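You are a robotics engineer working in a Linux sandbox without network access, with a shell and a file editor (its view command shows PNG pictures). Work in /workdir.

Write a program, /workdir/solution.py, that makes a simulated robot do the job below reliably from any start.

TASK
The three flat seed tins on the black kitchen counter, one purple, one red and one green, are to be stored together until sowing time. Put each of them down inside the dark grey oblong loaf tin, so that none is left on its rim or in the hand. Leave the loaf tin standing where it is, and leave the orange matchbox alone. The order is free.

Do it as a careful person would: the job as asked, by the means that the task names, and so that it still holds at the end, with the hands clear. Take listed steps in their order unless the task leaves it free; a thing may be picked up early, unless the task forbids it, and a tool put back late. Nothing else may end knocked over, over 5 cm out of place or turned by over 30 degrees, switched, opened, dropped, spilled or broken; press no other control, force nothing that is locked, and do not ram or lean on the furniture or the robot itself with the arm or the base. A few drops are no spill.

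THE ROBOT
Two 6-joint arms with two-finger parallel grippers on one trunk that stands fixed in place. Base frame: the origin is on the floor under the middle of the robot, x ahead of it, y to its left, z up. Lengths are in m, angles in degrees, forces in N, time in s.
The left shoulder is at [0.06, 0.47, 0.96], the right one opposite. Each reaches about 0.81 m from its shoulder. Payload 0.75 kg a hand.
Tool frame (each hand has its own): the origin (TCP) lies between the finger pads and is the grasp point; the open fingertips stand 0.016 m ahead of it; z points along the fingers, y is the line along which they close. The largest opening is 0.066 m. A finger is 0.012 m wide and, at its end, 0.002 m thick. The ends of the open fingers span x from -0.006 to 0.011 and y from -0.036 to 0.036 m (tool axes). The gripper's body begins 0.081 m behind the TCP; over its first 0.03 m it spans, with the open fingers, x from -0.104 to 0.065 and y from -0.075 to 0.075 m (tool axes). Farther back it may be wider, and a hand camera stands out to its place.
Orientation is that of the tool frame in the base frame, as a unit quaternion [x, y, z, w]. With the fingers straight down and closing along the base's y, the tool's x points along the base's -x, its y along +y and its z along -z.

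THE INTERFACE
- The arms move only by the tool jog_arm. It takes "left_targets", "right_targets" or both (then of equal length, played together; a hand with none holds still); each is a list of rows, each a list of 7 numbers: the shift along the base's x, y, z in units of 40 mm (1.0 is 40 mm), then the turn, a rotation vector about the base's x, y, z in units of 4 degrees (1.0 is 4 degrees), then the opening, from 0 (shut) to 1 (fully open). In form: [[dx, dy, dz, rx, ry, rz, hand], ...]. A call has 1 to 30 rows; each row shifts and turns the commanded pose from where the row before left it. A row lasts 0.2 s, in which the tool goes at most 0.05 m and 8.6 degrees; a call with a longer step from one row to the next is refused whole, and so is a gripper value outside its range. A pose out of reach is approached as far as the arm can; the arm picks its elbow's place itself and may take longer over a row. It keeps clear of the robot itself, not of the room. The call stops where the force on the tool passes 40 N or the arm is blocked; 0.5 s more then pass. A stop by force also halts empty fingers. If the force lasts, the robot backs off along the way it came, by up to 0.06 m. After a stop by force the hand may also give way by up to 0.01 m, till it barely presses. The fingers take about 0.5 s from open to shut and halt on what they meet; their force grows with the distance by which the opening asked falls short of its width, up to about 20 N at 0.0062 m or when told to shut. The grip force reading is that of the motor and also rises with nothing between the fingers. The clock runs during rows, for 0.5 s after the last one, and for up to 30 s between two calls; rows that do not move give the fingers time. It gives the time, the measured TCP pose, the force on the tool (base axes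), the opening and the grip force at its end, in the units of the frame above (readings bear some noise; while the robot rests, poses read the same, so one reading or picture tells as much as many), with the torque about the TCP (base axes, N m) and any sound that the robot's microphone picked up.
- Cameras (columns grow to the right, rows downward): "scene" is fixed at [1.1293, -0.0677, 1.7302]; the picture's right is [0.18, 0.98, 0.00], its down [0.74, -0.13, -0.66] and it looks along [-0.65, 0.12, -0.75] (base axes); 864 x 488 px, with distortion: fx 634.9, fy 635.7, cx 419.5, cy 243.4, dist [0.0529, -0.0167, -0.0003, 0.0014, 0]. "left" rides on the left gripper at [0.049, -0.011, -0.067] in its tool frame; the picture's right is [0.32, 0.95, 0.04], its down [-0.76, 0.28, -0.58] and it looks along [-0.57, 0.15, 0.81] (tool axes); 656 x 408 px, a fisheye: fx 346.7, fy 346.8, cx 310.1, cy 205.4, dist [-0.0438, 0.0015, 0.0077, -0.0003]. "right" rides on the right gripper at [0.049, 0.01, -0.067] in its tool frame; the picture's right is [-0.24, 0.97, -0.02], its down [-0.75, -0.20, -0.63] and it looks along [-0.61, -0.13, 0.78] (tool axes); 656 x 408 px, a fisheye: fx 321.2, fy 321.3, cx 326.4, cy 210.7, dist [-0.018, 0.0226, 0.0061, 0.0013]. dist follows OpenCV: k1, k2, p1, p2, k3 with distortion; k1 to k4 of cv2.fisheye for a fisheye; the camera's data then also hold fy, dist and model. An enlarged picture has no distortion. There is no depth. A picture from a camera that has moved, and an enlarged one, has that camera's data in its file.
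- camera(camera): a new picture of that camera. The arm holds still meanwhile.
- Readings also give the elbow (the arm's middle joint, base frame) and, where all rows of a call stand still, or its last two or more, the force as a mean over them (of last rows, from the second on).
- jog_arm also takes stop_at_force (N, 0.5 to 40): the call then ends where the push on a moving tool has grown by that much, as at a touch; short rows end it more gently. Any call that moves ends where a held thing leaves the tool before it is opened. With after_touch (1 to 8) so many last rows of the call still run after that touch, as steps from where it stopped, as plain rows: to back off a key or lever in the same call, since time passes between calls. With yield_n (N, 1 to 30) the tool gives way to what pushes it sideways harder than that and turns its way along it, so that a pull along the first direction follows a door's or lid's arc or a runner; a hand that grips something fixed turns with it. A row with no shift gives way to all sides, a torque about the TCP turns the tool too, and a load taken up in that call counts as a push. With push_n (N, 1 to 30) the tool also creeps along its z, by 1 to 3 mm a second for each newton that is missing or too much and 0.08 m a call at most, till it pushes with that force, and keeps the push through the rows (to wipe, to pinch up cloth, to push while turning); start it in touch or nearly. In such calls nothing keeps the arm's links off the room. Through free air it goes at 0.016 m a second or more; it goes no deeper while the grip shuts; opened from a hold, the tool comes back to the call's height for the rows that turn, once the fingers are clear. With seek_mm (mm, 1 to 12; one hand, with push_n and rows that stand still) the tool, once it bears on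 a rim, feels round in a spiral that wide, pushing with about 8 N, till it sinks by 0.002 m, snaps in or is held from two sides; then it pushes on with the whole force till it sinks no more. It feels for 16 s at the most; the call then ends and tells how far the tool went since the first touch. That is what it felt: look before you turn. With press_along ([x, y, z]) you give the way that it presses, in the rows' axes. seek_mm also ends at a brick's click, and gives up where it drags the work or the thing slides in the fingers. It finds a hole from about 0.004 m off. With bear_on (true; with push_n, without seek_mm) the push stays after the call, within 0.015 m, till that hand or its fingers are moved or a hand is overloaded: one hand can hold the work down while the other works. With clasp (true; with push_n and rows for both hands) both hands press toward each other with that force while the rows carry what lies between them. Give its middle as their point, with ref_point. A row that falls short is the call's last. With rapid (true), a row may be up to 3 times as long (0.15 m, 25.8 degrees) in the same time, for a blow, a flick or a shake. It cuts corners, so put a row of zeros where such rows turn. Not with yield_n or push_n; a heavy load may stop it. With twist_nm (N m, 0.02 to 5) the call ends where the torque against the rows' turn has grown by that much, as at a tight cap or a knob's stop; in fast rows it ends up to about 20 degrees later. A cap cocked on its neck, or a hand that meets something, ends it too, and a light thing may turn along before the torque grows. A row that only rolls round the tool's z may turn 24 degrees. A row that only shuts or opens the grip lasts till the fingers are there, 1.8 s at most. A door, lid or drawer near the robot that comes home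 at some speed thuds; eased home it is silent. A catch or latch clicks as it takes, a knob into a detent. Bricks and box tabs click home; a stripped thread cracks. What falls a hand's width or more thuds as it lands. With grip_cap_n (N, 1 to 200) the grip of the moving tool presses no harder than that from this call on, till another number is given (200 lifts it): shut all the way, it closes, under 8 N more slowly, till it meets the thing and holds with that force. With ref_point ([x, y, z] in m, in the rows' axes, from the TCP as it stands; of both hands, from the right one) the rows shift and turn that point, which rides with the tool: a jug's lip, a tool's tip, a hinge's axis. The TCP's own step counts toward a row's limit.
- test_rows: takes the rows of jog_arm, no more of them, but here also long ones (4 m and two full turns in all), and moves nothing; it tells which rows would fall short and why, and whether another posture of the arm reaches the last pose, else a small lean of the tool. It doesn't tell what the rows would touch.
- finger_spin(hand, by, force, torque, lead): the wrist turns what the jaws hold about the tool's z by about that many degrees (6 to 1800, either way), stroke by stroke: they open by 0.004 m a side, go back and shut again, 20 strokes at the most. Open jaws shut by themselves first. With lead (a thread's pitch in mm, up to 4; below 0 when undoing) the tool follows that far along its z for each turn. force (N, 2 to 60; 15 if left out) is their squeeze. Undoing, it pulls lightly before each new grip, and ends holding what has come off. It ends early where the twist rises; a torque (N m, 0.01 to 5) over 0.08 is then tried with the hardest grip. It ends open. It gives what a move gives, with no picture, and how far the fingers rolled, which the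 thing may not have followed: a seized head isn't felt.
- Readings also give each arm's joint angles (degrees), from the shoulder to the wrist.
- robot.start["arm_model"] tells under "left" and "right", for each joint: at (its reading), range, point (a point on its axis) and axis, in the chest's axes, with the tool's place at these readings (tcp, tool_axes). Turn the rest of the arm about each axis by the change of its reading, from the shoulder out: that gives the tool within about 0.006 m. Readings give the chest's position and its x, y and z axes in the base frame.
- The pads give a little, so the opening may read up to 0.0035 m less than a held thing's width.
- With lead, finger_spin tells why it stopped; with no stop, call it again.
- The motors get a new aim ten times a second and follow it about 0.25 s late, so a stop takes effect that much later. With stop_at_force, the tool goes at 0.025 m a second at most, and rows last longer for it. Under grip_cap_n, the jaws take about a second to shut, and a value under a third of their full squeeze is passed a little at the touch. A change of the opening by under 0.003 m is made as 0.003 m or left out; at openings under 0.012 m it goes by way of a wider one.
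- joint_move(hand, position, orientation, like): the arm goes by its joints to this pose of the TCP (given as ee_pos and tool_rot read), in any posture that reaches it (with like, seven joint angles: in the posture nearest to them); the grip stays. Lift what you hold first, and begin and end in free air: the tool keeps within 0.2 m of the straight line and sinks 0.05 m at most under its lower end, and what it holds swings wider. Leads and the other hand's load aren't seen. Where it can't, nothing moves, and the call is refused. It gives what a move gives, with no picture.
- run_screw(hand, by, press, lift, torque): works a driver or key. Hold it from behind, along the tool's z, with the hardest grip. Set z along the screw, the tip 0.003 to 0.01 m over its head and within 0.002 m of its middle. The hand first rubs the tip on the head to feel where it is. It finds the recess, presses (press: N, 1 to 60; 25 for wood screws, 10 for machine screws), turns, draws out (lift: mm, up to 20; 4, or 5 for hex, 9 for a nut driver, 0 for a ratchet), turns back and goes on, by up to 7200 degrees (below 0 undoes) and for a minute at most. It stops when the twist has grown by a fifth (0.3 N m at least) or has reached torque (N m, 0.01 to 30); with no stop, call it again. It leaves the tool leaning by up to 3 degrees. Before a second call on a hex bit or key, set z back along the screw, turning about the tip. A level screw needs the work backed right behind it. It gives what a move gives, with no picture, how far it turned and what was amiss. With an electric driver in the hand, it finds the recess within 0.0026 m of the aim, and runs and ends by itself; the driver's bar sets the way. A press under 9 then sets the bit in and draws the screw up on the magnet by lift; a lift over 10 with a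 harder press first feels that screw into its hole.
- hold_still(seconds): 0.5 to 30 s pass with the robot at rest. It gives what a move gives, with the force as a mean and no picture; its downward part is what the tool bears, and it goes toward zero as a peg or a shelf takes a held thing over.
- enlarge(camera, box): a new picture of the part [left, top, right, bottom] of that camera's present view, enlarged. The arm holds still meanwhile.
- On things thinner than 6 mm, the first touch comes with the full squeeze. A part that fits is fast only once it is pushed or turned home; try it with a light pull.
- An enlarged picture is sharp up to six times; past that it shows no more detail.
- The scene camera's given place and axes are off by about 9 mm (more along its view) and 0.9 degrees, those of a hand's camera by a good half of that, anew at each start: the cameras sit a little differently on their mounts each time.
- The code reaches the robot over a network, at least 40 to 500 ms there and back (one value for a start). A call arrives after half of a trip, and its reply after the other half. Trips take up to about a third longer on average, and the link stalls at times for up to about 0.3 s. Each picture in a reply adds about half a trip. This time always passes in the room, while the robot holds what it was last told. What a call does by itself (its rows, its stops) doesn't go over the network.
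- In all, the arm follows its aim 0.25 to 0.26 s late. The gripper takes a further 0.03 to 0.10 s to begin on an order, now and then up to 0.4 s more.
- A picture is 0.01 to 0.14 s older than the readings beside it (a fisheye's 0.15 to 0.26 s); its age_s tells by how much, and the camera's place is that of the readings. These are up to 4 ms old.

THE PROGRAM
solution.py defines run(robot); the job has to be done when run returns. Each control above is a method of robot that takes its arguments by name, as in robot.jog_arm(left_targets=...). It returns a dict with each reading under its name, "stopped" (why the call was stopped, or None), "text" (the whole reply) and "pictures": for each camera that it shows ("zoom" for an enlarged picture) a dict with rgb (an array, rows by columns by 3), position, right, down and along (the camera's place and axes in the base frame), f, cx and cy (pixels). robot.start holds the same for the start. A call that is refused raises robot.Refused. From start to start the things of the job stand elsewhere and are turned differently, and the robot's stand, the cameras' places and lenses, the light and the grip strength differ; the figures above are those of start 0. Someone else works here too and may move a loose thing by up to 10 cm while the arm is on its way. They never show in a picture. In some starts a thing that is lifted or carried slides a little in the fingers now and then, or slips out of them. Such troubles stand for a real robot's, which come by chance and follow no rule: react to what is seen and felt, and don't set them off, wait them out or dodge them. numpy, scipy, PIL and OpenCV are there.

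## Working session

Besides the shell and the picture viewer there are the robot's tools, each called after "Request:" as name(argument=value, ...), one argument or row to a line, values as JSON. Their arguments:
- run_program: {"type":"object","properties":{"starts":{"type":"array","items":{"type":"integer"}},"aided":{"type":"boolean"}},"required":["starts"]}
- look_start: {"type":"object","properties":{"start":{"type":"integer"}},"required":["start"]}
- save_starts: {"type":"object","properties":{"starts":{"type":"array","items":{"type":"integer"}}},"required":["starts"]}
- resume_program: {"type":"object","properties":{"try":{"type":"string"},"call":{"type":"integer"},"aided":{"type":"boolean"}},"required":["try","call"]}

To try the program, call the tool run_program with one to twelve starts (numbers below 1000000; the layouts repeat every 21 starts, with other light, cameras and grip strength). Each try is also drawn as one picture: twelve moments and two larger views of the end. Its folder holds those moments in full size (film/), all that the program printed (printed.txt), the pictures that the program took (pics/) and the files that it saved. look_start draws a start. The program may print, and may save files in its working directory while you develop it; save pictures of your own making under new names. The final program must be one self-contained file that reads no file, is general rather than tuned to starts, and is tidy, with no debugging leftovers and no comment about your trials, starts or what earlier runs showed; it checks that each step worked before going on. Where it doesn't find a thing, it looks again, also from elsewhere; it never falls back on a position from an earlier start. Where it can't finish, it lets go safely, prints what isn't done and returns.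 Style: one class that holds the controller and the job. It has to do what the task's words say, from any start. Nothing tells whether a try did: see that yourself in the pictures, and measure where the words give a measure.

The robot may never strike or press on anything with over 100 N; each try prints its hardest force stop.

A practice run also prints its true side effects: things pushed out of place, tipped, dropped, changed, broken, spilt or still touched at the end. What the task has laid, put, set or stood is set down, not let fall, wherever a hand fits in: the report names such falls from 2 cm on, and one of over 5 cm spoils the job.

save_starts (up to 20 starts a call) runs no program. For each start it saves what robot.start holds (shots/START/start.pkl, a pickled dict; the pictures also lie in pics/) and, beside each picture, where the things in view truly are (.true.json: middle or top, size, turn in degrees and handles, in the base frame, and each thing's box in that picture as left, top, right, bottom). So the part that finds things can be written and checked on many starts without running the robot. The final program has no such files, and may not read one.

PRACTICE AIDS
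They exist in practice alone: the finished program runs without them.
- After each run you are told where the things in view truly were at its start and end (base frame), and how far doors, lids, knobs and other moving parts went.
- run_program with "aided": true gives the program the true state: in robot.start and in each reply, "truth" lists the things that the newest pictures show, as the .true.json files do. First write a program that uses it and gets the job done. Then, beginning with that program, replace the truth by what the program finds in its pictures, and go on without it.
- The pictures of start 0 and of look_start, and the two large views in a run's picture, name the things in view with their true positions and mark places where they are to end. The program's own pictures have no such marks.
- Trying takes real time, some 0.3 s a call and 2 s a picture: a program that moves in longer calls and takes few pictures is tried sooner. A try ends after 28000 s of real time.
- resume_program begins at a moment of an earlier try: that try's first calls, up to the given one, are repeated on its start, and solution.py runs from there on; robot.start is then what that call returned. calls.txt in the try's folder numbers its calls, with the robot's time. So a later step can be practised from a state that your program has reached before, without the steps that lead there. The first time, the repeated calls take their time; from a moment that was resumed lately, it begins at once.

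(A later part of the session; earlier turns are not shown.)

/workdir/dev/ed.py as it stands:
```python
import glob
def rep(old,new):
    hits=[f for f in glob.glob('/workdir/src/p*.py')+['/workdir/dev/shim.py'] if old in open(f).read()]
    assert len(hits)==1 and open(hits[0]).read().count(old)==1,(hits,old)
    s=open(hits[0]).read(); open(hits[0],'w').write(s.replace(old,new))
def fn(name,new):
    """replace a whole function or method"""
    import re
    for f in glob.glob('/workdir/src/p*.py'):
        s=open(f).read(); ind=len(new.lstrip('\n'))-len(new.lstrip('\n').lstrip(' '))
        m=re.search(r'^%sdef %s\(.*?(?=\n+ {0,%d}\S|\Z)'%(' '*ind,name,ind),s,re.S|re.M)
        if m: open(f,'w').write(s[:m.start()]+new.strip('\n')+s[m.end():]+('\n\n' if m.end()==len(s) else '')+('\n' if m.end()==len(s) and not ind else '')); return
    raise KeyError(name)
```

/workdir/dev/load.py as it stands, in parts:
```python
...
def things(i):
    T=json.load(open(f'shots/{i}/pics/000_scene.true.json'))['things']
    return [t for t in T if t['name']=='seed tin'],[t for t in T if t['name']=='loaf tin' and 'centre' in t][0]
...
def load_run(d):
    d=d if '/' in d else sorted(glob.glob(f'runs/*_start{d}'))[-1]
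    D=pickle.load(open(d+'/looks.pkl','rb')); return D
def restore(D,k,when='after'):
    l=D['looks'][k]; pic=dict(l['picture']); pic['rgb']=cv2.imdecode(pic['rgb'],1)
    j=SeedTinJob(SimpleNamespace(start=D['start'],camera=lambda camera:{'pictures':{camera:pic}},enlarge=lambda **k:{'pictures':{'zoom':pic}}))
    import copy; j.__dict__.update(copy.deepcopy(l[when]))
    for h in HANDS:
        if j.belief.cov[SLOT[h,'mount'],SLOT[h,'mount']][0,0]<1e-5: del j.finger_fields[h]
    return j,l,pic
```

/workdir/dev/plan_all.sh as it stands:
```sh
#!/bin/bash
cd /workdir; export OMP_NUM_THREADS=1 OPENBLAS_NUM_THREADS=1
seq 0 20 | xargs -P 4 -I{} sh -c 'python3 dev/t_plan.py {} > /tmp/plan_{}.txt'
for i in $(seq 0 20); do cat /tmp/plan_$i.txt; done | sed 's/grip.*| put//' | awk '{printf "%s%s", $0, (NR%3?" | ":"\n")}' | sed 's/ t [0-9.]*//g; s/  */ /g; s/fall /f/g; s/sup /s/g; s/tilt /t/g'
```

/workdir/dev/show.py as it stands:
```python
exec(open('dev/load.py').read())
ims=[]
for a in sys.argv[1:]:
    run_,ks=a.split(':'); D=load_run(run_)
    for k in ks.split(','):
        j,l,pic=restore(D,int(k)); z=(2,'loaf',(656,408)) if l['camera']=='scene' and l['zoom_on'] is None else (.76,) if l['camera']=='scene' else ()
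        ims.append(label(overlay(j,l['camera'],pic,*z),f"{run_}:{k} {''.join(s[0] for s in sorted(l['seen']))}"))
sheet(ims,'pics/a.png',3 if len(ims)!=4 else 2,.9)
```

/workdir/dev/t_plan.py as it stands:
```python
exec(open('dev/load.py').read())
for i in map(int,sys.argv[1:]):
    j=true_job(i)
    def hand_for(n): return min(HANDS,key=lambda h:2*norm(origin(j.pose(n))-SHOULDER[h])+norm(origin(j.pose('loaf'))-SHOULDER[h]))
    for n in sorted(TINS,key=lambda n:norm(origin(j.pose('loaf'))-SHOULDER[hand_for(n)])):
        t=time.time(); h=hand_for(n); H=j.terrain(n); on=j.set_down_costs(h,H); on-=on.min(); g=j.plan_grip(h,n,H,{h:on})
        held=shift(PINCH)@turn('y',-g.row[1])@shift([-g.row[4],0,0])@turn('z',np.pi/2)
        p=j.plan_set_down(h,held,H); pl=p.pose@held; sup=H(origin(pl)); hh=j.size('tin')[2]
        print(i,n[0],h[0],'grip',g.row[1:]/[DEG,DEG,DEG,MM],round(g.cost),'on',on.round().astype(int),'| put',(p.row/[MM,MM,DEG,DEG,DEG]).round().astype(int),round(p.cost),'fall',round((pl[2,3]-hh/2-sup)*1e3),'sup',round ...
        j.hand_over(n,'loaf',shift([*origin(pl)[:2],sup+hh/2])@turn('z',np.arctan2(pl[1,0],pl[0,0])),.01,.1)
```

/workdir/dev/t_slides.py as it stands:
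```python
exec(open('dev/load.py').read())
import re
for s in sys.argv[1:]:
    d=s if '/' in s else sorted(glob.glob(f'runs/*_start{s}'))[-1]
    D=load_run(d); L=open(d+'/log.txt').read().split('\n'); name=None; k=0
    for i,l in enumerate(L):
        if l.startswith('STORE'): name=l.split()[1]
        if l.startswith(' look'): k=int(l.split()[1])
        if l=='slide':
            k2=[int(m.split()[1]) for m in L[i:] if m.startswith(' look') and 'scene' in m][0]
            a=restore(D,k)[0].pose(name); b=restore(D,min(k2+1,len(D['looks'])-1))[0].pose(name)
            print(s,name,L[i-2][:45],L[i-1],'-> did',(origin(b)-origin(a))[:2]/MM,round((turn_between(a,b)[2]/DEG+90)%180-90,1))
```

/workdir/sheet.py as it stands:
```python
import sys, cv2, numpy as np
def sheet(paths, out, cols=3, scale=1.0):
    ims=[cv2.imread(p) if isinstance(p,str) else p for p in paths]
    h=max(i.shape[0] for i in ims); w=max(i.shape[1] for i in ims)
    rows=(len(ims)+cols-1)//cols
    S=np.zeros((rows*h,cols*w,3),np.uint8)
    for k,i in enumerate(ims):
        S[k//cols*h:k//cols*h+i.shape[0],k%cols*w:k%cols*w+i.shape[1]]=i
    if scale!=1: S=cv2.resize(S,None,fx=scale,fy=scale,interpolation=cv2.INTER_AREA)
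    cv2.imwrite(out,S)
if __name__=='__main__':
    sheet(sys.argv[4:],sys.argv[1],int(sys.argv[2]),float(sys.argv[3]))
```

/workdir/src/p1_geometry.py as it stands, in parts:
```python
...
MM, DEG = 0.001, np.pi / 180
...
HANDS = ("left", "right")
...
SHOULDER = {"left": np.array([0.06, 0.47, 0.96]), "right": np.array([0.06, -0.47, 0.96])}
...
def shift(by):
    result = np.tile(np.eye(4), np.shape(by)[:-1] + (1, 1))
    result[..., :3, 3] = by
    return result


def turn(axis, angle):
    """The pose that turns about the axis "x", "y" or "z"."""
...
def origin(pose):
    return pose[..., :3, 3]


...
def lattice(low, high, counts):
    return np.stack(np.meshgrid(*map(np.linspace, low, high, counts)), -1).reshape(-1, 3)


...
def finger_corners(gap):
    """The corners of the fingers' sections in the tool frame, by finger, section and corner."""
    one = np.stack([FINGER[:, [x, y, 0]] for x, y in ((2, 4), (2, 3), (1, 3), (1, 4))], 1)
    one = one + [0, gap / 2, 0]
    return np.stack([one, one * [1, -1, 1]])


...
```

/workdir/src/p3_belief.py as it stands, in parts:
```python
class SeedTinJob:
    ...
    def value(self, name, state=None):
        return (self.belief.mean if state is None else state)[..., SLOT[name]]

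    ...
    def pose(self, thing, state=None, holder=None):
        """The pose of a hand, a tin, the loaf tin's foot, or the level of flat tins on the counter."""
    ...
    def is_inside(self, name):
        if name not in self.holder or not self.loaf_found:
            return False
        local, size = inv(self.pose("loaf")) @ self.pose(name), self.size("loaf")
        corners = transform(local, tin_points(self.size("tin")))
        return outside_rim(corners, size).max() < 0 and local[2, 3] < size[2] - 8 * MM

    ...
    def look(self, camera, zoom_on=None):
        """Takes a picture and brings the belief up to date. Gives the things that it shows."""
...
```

View /workdir/pics/a.png

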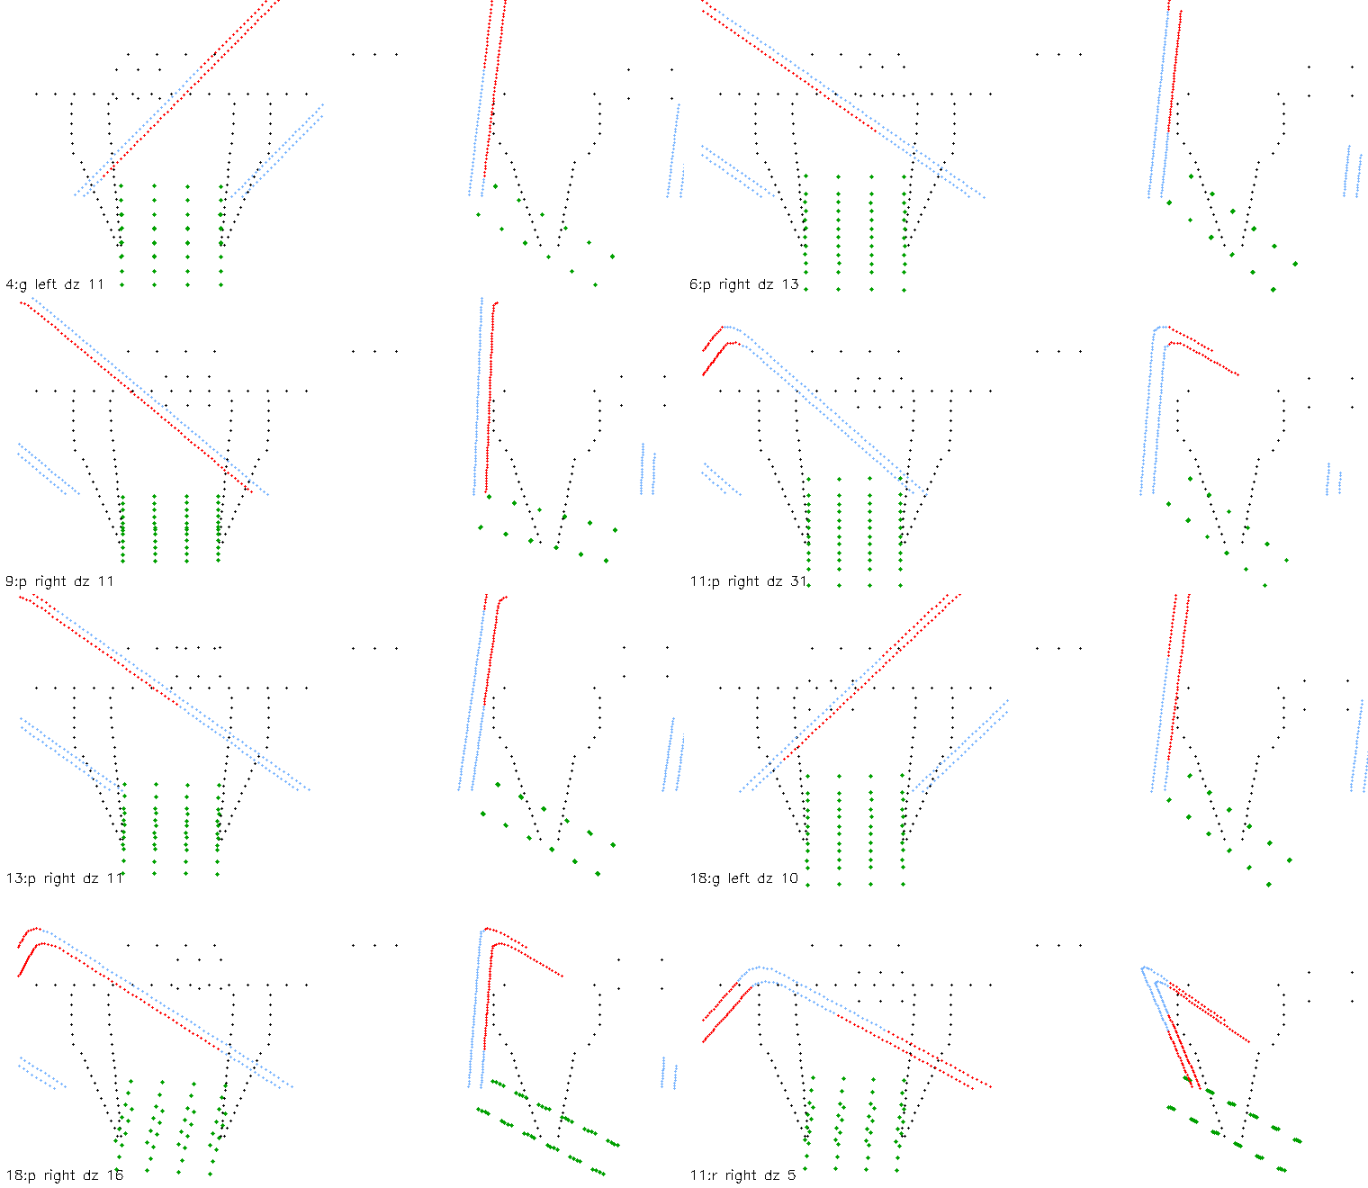

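```bash
cd /workdir && cat > /tmp/e.py <<'E'
exec(open('/workdir/dev/ed.py').read())
fn('gripper_points','''
def gripper_points(gap, lens):
    """Points that cover the fingers, their rail, the housing, the bracket and the camera at lens."""
    corners = finger_corners(gap)
    parts = [np.linspace(corners[:, k], corners[:, k + 1], count, endpoint=False).reshape(-1, 3)
             for k, count in enumerate((11, 1, 2, 4))]
    parts.append(lattice([-20, -75, -68], [30, 75, -68], (2, 13, 1)) * MM)
    parts.append(lattice([-26, -75, -96], [33, 75, -81], (2, 13, 2)) * MM)
    parts.append(lattice([-12, -75, -96], [19, 75, -68], (3, 2, 2)) * MM)
    parts.append(lattice([-28, -36, -125], [33, 36, -110], (2, 5, 2)) * MM)
    parts.append(lattice([-104, -24, -86], [-80, 24, -86], (3, 4, 1)) * MM)
    parts.append(lattice([-104, -24, -110], [-40, 24, -110], (6, 2, 1)) * MM)
    parts.append(lattice([-6, -12, -12], [18, 12, 4], (2, 3, 2)) * MM + lens)
    return np.concatenate(parts)
''')
E
python3 /tmp/e.py; dev/plan_all.sh; python3 - <<'E'
import cv2,glob,numpy as np
fs=sorted(glob.glob('/workdir/runs/016_start11/pics/*zoom*.png'))+sorted(glob.glob('/workdir/runs/016_start0/pics/*zoom*.png'))
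print(len(fs))
ims=[cv2.imread(fs[i]) for i in (2,5,8,-1)]
im=np.vstack([np.hstack(ims[:2]),np.hstack(ims[2:])]); cv2.imwrite('/workdir/pics/a.png',cv2.resize((255*(im/255)**.6).astype(np.uint8),None,fx=.8,fy=.8))
E
```

```text
0 p r [ -2 53 -17 31 29] 12 f14 s4 t29 | 0 r r [ -5 -27 -5 27 9] 4 f5 s4 t9 | 0 g l [-11 -48 45 -50 3] 60 f35 s21 t74
1 p r [ 0 53 -11 15 0] -1 f0 s4 t0 | 1 r r [ -6 -61 180 0 0] -2 f0 s4 t0 | 1 g r [ 2 -71 153 12 -1] 7 f0 s21 t1
2 g l [ -2 51 -177 18 -8] 3 f5 s4 t9 | 2 p r [ -3 -49 -1 15 0] -1 f0 s4 t0 | 2 r r [ -7 -56 6 24 2] 8 f1 s22 t3
3 p r [ -1 59 -13 27 25] 8 f11 s4 t25 | 3 r r [ 4 -48 -3 15 6] 1 f3 s4 t6 | 3 g l [-16 -59 14 -35 11] 40 f29 s23 t64
4 g l [ -1 49 -157 36 -40] 28 f26 s4 t44 | 4 p r [ -1 -7 -15 33 20] 21 f19 s4 t20 | 4 r r [ -3 -13 128 -45 -12] 15 f10 s23 t20
5 p r [ 7 49 -16 29 24] 8 f11 s4 t24 | 5 r r [ 9 -57 -1 16 7] 2 f4 s4 t7 | 5 g l [ -6 -55 9 -34 4] 11 f4 s23 t7
6 p r [ 3 65 -25 37 32] 12 f14 s4 t32 | 6 r r [ -2 -12 -10 32 15] 8 f12 s4 t17 | 6 g l [ 3 -33 -164 34 -10] 11 f4 s23 t12
7 p r [-1 54 -9 15 7] 1 f3 s4 t7 | 7 r r [ -3 -52 180 0 0] -2 f0 s4 t0 | 7 g l [ -18 -60 -176 29 -5] 36 f26 s21 t57
8 p r [ -2 55 -17 17 3] 0 f1 s4 t3 | 8 r r [ -7 -64 4 13 0] -2 f0 s4 t0 | 8 g r [ -6 76 -84 30 -1] 7 f1 s23 t3
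9 p r [ 1 45 -32 48 25] 40 f32 s4 t53 | 9 r r [ 1 -22 -18 34 15] 31 f23 s4 t16 | 9 g l [ -3 -42 40 -42 8] 35 f26 s22 t61
10 g l [ -2 53 -164 29 -24] 8 f10 s4 t24 | 10 p r [ -5 -51 0 26 6] 2 f4 s4 t7 | 10 r r [ -8 -55 -1 34 5] 8 f2 s23 t6
11 g l [ 4 58 -170 29 -15] 4 f9 s4 t16 | 11 p r [ 4 -26 -27 41 14] 30 f28 s4 t43 | 11 r r [ 7 -28 -23 40 15] 16 f11 s22 t19
12 p r [-6 48 -6 28 9] 3 f4 s4 t9 | 12 r r [ -3 -58 -5 8 0] -1 f0 s4 t0 | 12 g l [ 1 -58 -177 29 -2] 9 f1 s22 t2
13 g l [ -2 49 -179 15 -20] 6 f9 s4 t20 | 13 p r [ -3 10 -18 32 29] 13 f14 s4 t30 | 13 r r [ -5 -8 -12 34 20] 13 f5 s21 t21
14 g l [ 3 -50 4 19 -14] 5 f8 s4 t14 | 14 p r [ 0 44 -180 15 7] 2 f3 s4 t7 | 14 r r [ 8 47 179 31 4] 9 f1 s23 t4
15 p l [ -1 -57 14 14 -4] 0 f2 s4 t4 | 15 r l [ -6 58 179 -16 0] 0 f3 s4 t5 | 15 g l [ 2 67 -26 8 0] 7 f0 s23 t0
16 p r [ 0 -63 180 0 12] 2 f6 s4 t12 | 16 r r [ 0 27 -180 0 -2] 0 f1 s4 t2 | 16 g r [ 4 44 179 27 4] 8 f3 s22 t6
17 g l [ 1 59 -173 24 -12] 3 f5 s4 t12 | 17 p r [ 1 -20 -9 29 12] 10 f14 s4 t18 | 17 r r [ 5 -42 -17 36 5] 11 f6 s22 t18
18 g l [ -2 56 -148 43 -34] 19 f21 s4 t36 | 18 p r [ 4 -35 -17 34 12] 17 f21 s4 t31 | 18 r r [ -3 -38 -12 36 12] 11 f4 s21 t13
19 p r [ 1 57 -10 15 5] 0 f2 s4 t5 | 19 r r [ -1 -55 -180 0 0] -2 f0 s4 t0 | 19 g l [ -3 -39 13 -34 8] 12 f5 s23 t9
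20 p r [ 0 62 -180 0 -12] 2 f6 s4 t12 | 20 r r [ 0 -44 -180 12 0] -1 f0 s4 t0 | 20 g r [ -4 -41 -1 25 -2] 8 f2 s23 t4
18
```

View /workdir/pics/a.png

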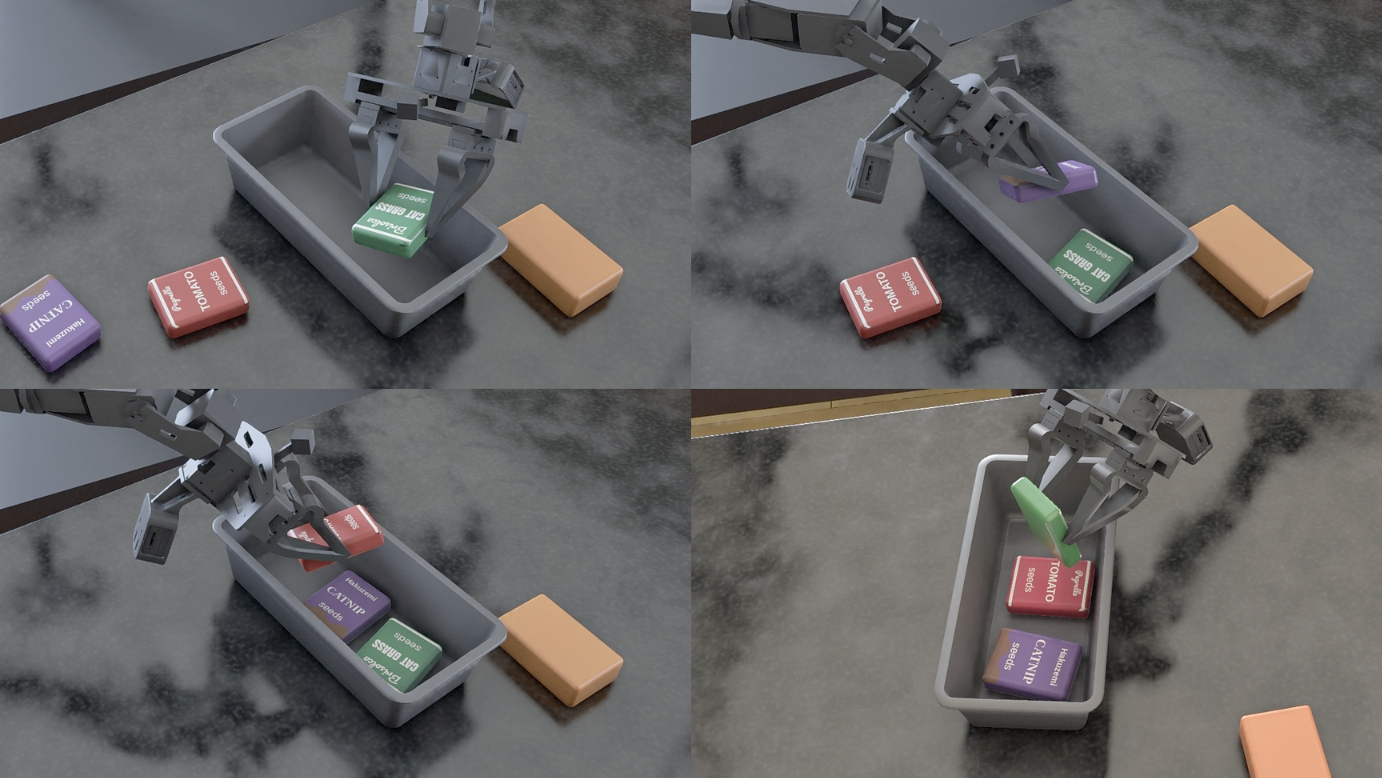

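```bash
cd /workdir && python3 - <<'E'
exec(open('dev/load.py').read())
for i in range(21):
    T,lf=things(i); c=np.array(lf['centre'][:2]); T2,lf2=things(i+21)
    print(i,(c*1e3).round().astype(int),int((lf['yaw']+90)%180-90),*[((np.array(t['centre'][:2])-c)*1e3).round().astype(int) for t in T],'d',[round(float(norm(c-SHOULDER[h][:2]))*1e3) for h in HANDS],'rep',((np.array(lf2['centre'][:2])-c)*1e3).round(), T[0]['size'][0],T2[0]['size'][0],lf['size'])
E
python3 dev/t_slides.py 4 5 6 17 | cut -c1-10,50-; grep -h "  push" runs/016_start{4,5,6,17}/log.txt
```

```text
0 [619 -74] -12 [-168 -171] [  41 -165] [-44 160] d [780, 685] rep [0. 0.] 0.056 0.056 [0.26, 0.135, 0.074]
1 [ 548 -286] -6 [ -70 -181] [  43 -152] [ 10 147] d [900, 522] rep [1. 0.] 0.059 0.059 [0.268, 0.139, 0.075]
2 [463   5] 6 [-102 -137] [  63 -111] [-87 120] d [615, 623] rep [0. 0.] 0.053 0.053 [0.242, 0.126, 0.072]
3 [577 -63] 3 [ -60 -251] [  55 -142] [-27 146] d [743, 658] rep [0. 0.] 0.056 0.056 [0.253, 0.131, 0.072]
4 [598   4] -3 [-200 -112] [  20 -109] [-112  173] d [712, 717] rep [0. 0.] 0.058 0.058 [0.252, 0.131, 0.072]
5 [568 -29] 2 [-133 -139] [  42 -127] [-59 135] d [712, 673] rep [0. 0.] 0.055 0.055 [0.267, 0.139, 0.066]
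6 [580 -17] -4 [-130 -116] [  -5 -139] [-58 123] d [712, 690] rep [0. 0.] 0.057 0.057 [0.252, 0.131, 0.066]
7 [487 -96] 9 [-176 -163] [  53 -185] [-52 223] d [709, 568] rep [0. 0.] 0.052 0.052 [0.242, 0.126, 0.072]
8 [ 528 -149] 0 [-143 -188] [  76 -144] [ 21 142] d [776, 568] rep [0. 0.] 0.058 0.058 [0.27, 0.141, 0.066]
9 [624 -21] -5 [-150 -158] [ -44 -159] [-54 150] d [748, 721] rep [0. 0.] 0.055 0.055 [0.233, 0.121, 0.067]
10 [541   7] -4 [-145 -149] [  35 -158] [-57 144] d [668, 677] rep [0. 0.] 0.054 0.054 [0.258, 0.134, 0.067]
11 [557  83] 10 [ -19 -271] [  10 -151] [-36 114] d [630, 744] rep [0. 0.] 0.053 0.053 [0.25, 0.13, 0.066]
12 [515 -41] 0 [-119 -243] [  43 -116] [-22 123] d [684, 625] rep [0. 0.] 0.056 0.056 [0.264, 0.137, 0.072]
13 [540  61] 2 [ -96 -275] [   9 -130] [-34 144] d [631, 716] rep [0. 0.] 0.055 0.055 [0.253, 0.132, 0.073]
14 [500  22] 5 [ -65 -186] [  99 -127] [-26 176] d [628, 660] rep [0. 0.] 0.051 0.051 [0.238, 0.124, 0.071]
15 [571 375] -3 [ -73 -252] [  90 -141] [  3 127] d [520, 987] rep [0. 0.] 0.057 0.057 [0.259, 0.135, 0.074]
16 [ 551 -246] -16 [-206 -131] [  16 -165] [-17 198] d [868, 540] rep [0. 0.] 0.059 0.059 [0.241, 0.125, 0.071]
17 [512  59] -3 [ -88 -241] [  32 -125] [-32 147] d [611, 696] rep [0. 0.] 0.057 0.057 [0.25, 0.13, 0.066]
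18 [602  13] -3 [-168 -137] [ -11 -169] [-103  142] d [709, 726] rep [0. 0.] 0.055 0.055 [0.255, 0.133, 0.066]
19 [ 475 -100] 10 [-110 -227] [  56 -167] [-39 179] d [705, 556] rep [0. 0.] 0.055 0.055 [0.248, 0.129, 0.068]
20 [ 544 -241] -6 [-132 -147] [  91 -152] [ 15 147] d [860, 535] rep [0. 0.] 0.057 0.057 [0.234, 0.122, 0.072]
4 red   pu40   push right right 1.0 1.0 -26.6 24.9 176.0 24.0 14.7 0.0 -34.4 cost 20 expect 24.0 -6.7 35.1 -> did [21.1  0.7] 15.2
5 red   pu4.   push right right 0.5 -1.0 -1.0 56.3 23.7 -40.9 -4.7 0.9 28.0 cost 17 expect -55.9 -6.9 -62.6 -> did [-75.1 -42.2] -18.8
6 red   pu8    push right right 1.6 1.0 -16.2 42.3 90.5 -9.9 13.6 0.0 -28.0 cost 14 expect 27.3 -32.3 51.2 -> did [ 15.4 -18.7] 13.6
17 red   p-34   push right right 1.4 1.0 -15.3 31.6 179.6 13.6 10.3 -0.8 32.9 cost 16 expect 30.2 -9.3 37.1 -> did [33.7 -2.6] 23.7
  push right left 1.3 -1.0 3.2 15.0 80.9 -30.1 25.3 -0.3 34.4 cost 173 expect 14.8 -2.6 -13.3
  push left left 1.6 0.9 -13.0 15.0 -68.7 -40.4 -34.4 -0.1 -7.3 cost 2891 expect 14.7 -3.1 15.6
  push right right 1.0 1.0 -26.6 24.9 176.0 24.0 14.7 0.0 -34.4 cost 20 expect 24.0 -6.7 35.1
  push right left 1.7 -1.0 10.5 15.0 -90.8 24.1 -31.6 0.1 -34.4 cost 184 expect 14.7 2.9 -16.2
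  push left left 1.6 0.3 -3.5 15.1 87.7 33.9 34.4 0.3 -23.3 cost 2552 expect 14.9 1.9 4.6
  push right right 1.7 -0.3 -28.6 24.9 -173.7 31.5 12.9 -0.3 34.4 cost 60 expect 24.2 -5.7 13.9
  push right left 0.8 -0.7 -28.1 120.0 37.5 -34.4 0.1 -0.7 34.2 cost 152 expect -120.0 -2.3 -20.3
  push left left 2.8 -0.6 -28.6 15.0 78.1 34.1 34.4 -0.9 22.5 cost 3981 expect 14.8 2.6 -1.1
  push right right 0.5 -1.0 -1.0 56.3 23.7 -40.9 -4.7 0.9 28.0 cost 17 expect -55.9 -6.9 -62.6
  push left left 2.4 -0.8 -26.8 15.0 76.7 34.1 34.4 0.5 -29.1 cost 2063 expect 15.0 0.3 -5.4
  push right left 0.2 -0.4 -22.9 120.0 127.8 4.6 24.2 -0.3 34.4 cost 132 expect -119.4 -11.7 -4.6
  push right right 1.6 1.0 -16.2 42.3 90.5 -9.9 13.6 0.0 -28.0 cost 14 expect 27.3 -32.3 51.2
  push left left 1.4 0.9 26.4 15.0 80.0 23.0 32.9 -0.9 34.4 cost 146 expect 14.9 1.5 -0.2
  push right left 3.6 1.0 25.6 120.0 24.2 -34.0 -13.5 -1.0 34.3 cost 53 expect -118.5 -19.0 7.8
  push right right 1.4 1.0 -15.3 31.6 179.6 13.6 10.3 -0.8 32.9 cost 16 expect 30.2 -9.3 37.1
```

```bash
cd /workdir && grep -A1 "^ look \(4[2-9]\|5[5-8]\) " runs/016_start4/log.txt | grep -v "^--" | sed 's/err loaf.*size[^|]*//' | cut -c1-260; grep "^ look \(1[4-8]\) " runs/016_start13/log.txt | cut -c1-250; python3 dev/show.py 4:42,43,44,45,56 13:15
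```

```text
 look 42 #112 right  ['green', 'loaf', 'purple'] r/76/-0.05/8 r/33/0.48/1 r/76/-0.01/9 r/33/0.48/1 p/48/0.95/1 p/48/0.91/1 g/54/0.27/3 g/31/0.54/2 g/54/0.47/1 g/31/0.68/1 L/73/1.0/1 FIND/r/79/0.88/18 t1.3
      | p -0.5 -0.3 -0.3 tilt 0 1 | g -9.4 -6.1 10.5 tilt 0 47 | tin 56.8 77.5 18.7
 look 43 #113 scene  ['green', 'loaf', 'purple', 'red'] L/89/1.0/0 g/25/0.93/0 g/26/0.97/0 p/46/0.75/0 p/49/0.71/0 FIND/r/62/0.69/0 t0.3
      | p -0.4 -0.3 -0.3 tilt 0 1 | g -10.0 -6.4 11.2 tilt 0 46 | r -16.6 4.3 -15.7 tilt 15 0 | tin 56.8 77.4 18.7
 look 44 #116 left  ['green', 'loaf', 'purple'] r/70/-0.44/9 p/20/0.95/1 p/32/0.56/0 g/64/-0.0/1 g/35/0.41/4 g/64/0.52/4 g/35/0.65/1 L/58/1.0/0 FIND/r/70/1.0/39 FIND/g/64/0.97/1 t1.1
      | p -0.4 -0.2 -0.3 tilt 0 1 | g 2.2 0.6 -4.6 tilt 0 0 | tin 56.7 77.4 18.7
 look 45 #117 scene  ['green', 'loaf', 'purple', 'red'] L/86/1.0/0 g/25/0.96/1 g/25/1.0/1 p/68/0.83/0 p/69/0.84/0 FIND/r/63/0.7/0 t0.3
      | p -0.3 -0.2 -0.3 tilt 0 0 | g -1.2 0.6 -1.5 tilt 0 2 | r -16.3 4.6 -15.7 tilt 15 0 | tin 56.7 77.4 18.7
 look 46 #119 left  ['green', 'loaf', 'purple'] r/67/-0.27/15 p/42/0.96/1 p/51/0.82/1 g/75/0.9/1 g/73/0.92/1 L/57/1.0/2 FIND/r/67/0.81/10 t0.9
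      | p -0.3 -0.1 -0.3 tilt 0 0 | g -0.9 1.1 -0.9 tilt 0 0 | tin 56.7 77.4 18.7
 look 47 #120 scene  ['green', 'loaf', 'purple', 'red'] L/87/1.0/0 g/25/0.96/0 g/29/0.93/0 p/68/0.83/0 p/69/0.84/0 FIND/r/62/0.69/0 t0.3
      | p -0.2 -0.1 -0.4 tilt 0 0 | g -1.0 1.1 -0.7 tilt 0 0 | r -16.1 4.5 -15.7 tilt 15 0 | tin 56.7 77.3 18.7
 look 48 #122 left  ['green', 'loaf', 'purple'] r/65/-0.35/7 p/41/0.97/2 p/46/0.87/3 g/76/0.95/1 g/74/0.93/1 L/56/1.0/1 FIND/r/65/0.81/7 t0.9
      | p -0.3 -0.1 -0.4 tilt 0 0 | g -0.9 1.0 -0.9 tilt 0 1 | tin 56.7 77.3 18.7
 look 49 #123 scene  ['green', 'loaf', 'purple', 'red'] L/90/1.0/0 g/25/0.96/0 g/29/0.93/0 p/70/0.83/0 p/72/0.82/0 FIND/r/62/0.68/0 t0.3
      | p -0.2 -0.1 -0.4 tilt 0 0 | g -1.0 1.0 -0.8 tilt 0 1 | r -16.0 4.4 -15.7 tilt 15 0 | tin 56.7 77.3 18.7
 look 55 #132 scene  ['green', 'loaf', 'purple', 'red'] L/87/1.0/0 g/25/0.96/0 g/29/0.93/0 p/68/0.85/0 p/67/0.87/0 FIND/r/62/0.7/0 t0.3
      | p 0.0 -0.1 -0.5 tilt 0 0 | g -1.1 1.0 -0.7 tilt 0 0 | r -16.3 4.4 -15.7 tilt 15 0 | tin 56.6 77.1 18.7
 look 56 #134 left  ['green', 'loaf', 'purple', 'red'] r/70/-0.44/3 p/43/0.93/1 p/48/0.75/1 g/75/0.94/1 g/74/0.94/2 L/57/1.0/2 FIND/r/69/1.0/30 t0.9
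      | p 0.0 -0.1 -0.5 tilt 0 0 | g -1.0 1.1 -0.7 tilt 0 1 | r -53.9 -9.9 157.4 tilt 15 69 | tin 56.5 77.0 18.7
 look 57 #138 left  ['loaf', 'purple'] r/65/-0.55/1 p/25/0.68/1 p/29/0.68/1 L/30/1.0/1 FIND/r/64/0.75/5 t0.9
      | p -0.1 -0.2 -0.5 tilt 0 0 | tin 56.5 77.0 18.7
 look 58 #139 scene  ['green', 'loaf', 'purple', 'red'] L/92/1.0/0 g/25/0.96/0 g/29/0.93/0 r/62/-1.0/0 p/69/0.82/0 p/69/0.83/0 FIND/r/62/0.69/0 t0.4
      | p -0.0 -0.2 -0.5 tilt 0 0 | g -1.1 1.0 -0.7 tilt 0 1 | r -16.0 4.2 -15.7 tilt 15 0 | tin 56.5 77.0 18.7
 look 14 #35 right  ['purple'] p/74/0.99/0 p/72/0.99/0 r/53/-1.0/0 L/0/0.0/0 FIND/r/53/0.54/10 t1.2
 look 15 #39 right  ['purple', 'red'] p/70/1.0/2 r/44/-1.0/0 r/26/-1.0/0 L/0/0.0/0 FIND/r/44/1.0/15 t0.6
 look 16 #42 right  ['purple', 'red'] r/30/0.88/2 p/73/1.0/1 p/70/1.0/1 L/0/0.0/0 t0.1
 look 17 #44 right  ['purple'] p/67/0.98/0 p/65/0.98/0 L/0/0.0/0 t0.1
 look 18 #47 right  ['loaf', 'purple', 'red'] p/49/0.47/2 p/54/0.97/2 r/57/-1.0/1 r/33/-1.0/0 L/43/0.91/0 FIND/r/57/1.0/1 t0.4
```

View /workdir/pics/a.png

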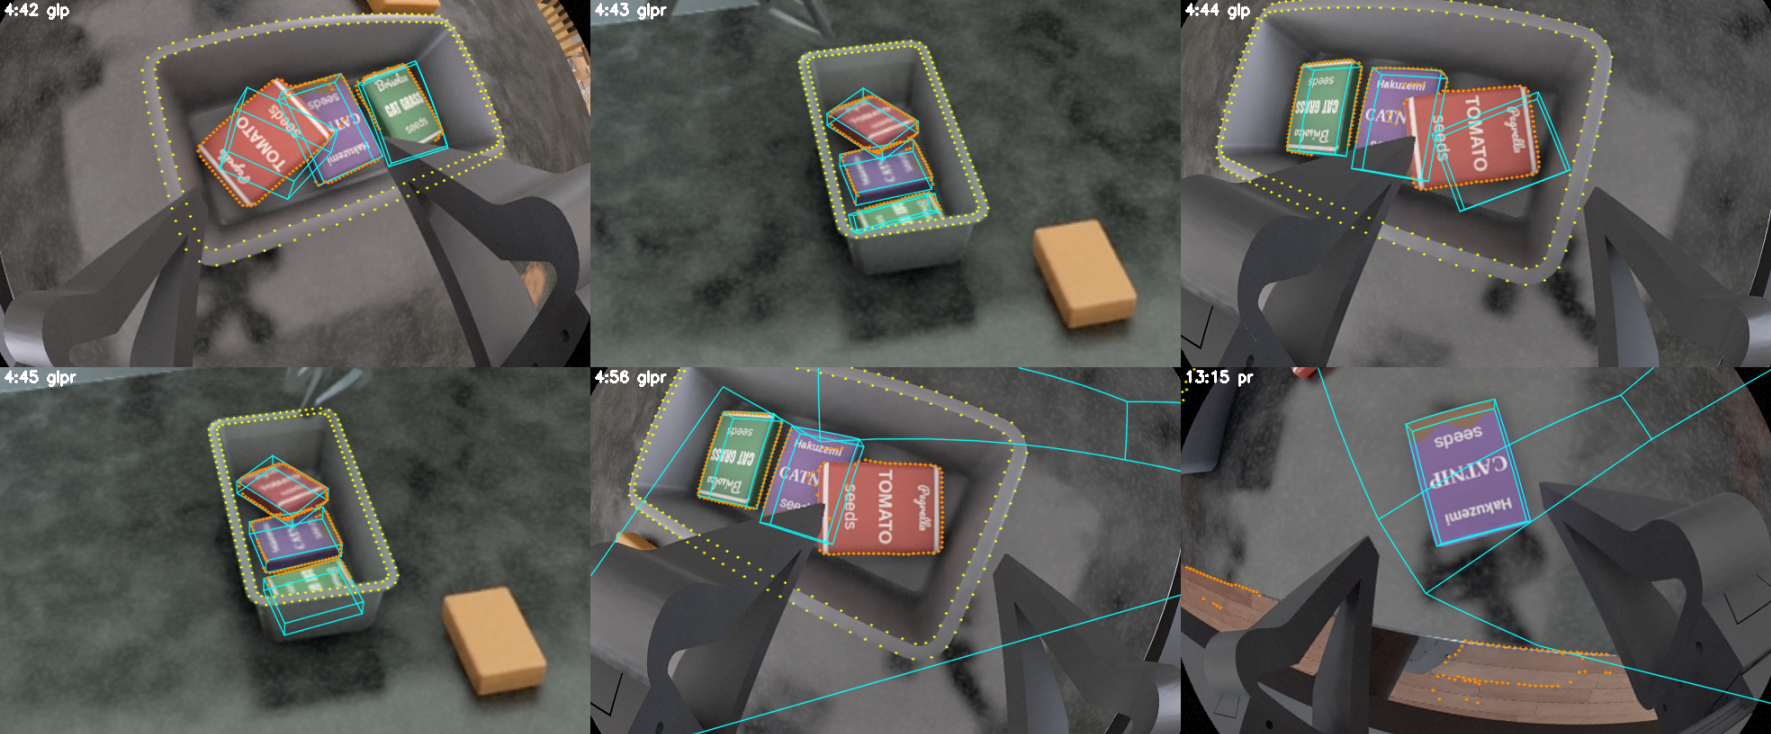

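```bash
cd /workdir && cat > dev/t_find.py <<'E'
# re-finding and tracking of tins inside the loaf, on the views taken after each release
exec(open('dev/load.py').read())
import re
def true_err(j,l,n,lf):
    L=j.pose('loaf'); yaw=j.value('loaf')[2]; d=((lf['yaw']+90)*DEG-yaw+np.pi/2)%np.pi-np.pi/2
    TL=shift([*lf['centre'][:2],lf['foot_top_z'][0]])@turn('z',yaw+d); p=origin(TL@inv(L)@j.pose(n))
    t=min([t for t in l['truth'] if t['name']=='seed tin'],key=lambda t:norm(p-t['centre']))
    return '%d/%d-%d%s'%(norm(p-t['centre'])/MM,np.arccos(abs(j.pose(n)[2,2]))/DEG,t['tilt'],'' if j.is_inside(n) else 'OUT')
for d in sorted(sum((glob.glob(g) for g in sys.argv[1:]),[])):
    D=load_run(d); L=open(d+'/log.txt').read().split('\n'); out=[]
    for i,x in enumerate(L):
        if x.startswith('STORE'): name=x.split()[1]
        if x=='put True':
            k=[int(m.split()[1]) for m in L[i:] if m.startswith(' look')][0]
            lf=[t for l in D['looks'][:k+1] for t in l['truth'] or [] if t['name']=='loaf tin' and 'centre' in t][-1]
            o=f'{name[0]}{k}:'
            for mode in (0,1):
                j,l,pic=restore(D,k,'before'); j.firm_ground=np.zeros((0,3))
                if mode: del j.holder[name]
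                o+=' '+(true_err(j,l,name,lf) if name in j.look(l['camera']) else 'MISS')
            out.append(o)
    print(d[5:],' | '.join(out))
E
time python3 dev/t_find.py 'runs/014*' 'runs/016*'
```

```text
014_start1 p12: 3/0-0 5/0-0 | r25: 2/0-0 5/0-0 | g38: 2/0-0 2/1-0
014_start12 p12: 1/0-0 4/0-0 | r29: 1/0-0 4/0-0 | g42: 1/2-0 1/1-0
014_start4 g12: 1/12-0 4/0-0 | p25: 0/2-0 0/1-0 | r48: 32/47-37 1/35-37
014_start5 p15: 2/0-0 3/0-0 | r36: 2/0-0 MISS | g49: 2/0-0 3/0-0
016_start0 p12: 2/26-0 4/0-0 | r35: 1/4-0 4/0-0 | g49: 3/7-0 3/6-0
016_start11 g12: 0/4-0 3/0-0 | p25: 3/0-0 3/0-0 | r38: 1/5-0 MISS
016_start13 g12: 0/0-0 4/0-0 | p25: 4/44-0 MISS | r38: 23/40-0 4/0-0
016_start17 g12: 0/2-0 3/0-0 | p25: 0/1-0 3/0-0 | r41: 0/1-0 4/7-0
016_start18 g13: 23/38-0 4/0-0 | p26: 3/21-12 1/10-12 | r39: 29/24-20 2/16-17
016_start4 g12: 28/43-0 10/0-0 | p26: 1/6-0 4/0-0 | r42: MISS MISS
016_start5 p15: 2/9-0 3/0-0 | r31: 1/0-0 3/0-0 | g44: 1/0-0 MISS
016_start6 p12: 4/0-0 4/0-0 | r28: 0/3-0 4/0-0 | g41: 0/1-0 1/0-0
016_start8 p12: 0/0-0 3/0-0 | r25: 2/0-0 3/0-0 | g38: 0/0-0 0/0-0
016_start9 p12: 35/40-0 6/0-0 | r25: 13/45-0 MISS | g38: 23/67-30 4/17-30
real	0m36.628s
user	1m6.884s
sys	0m0.355s
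```

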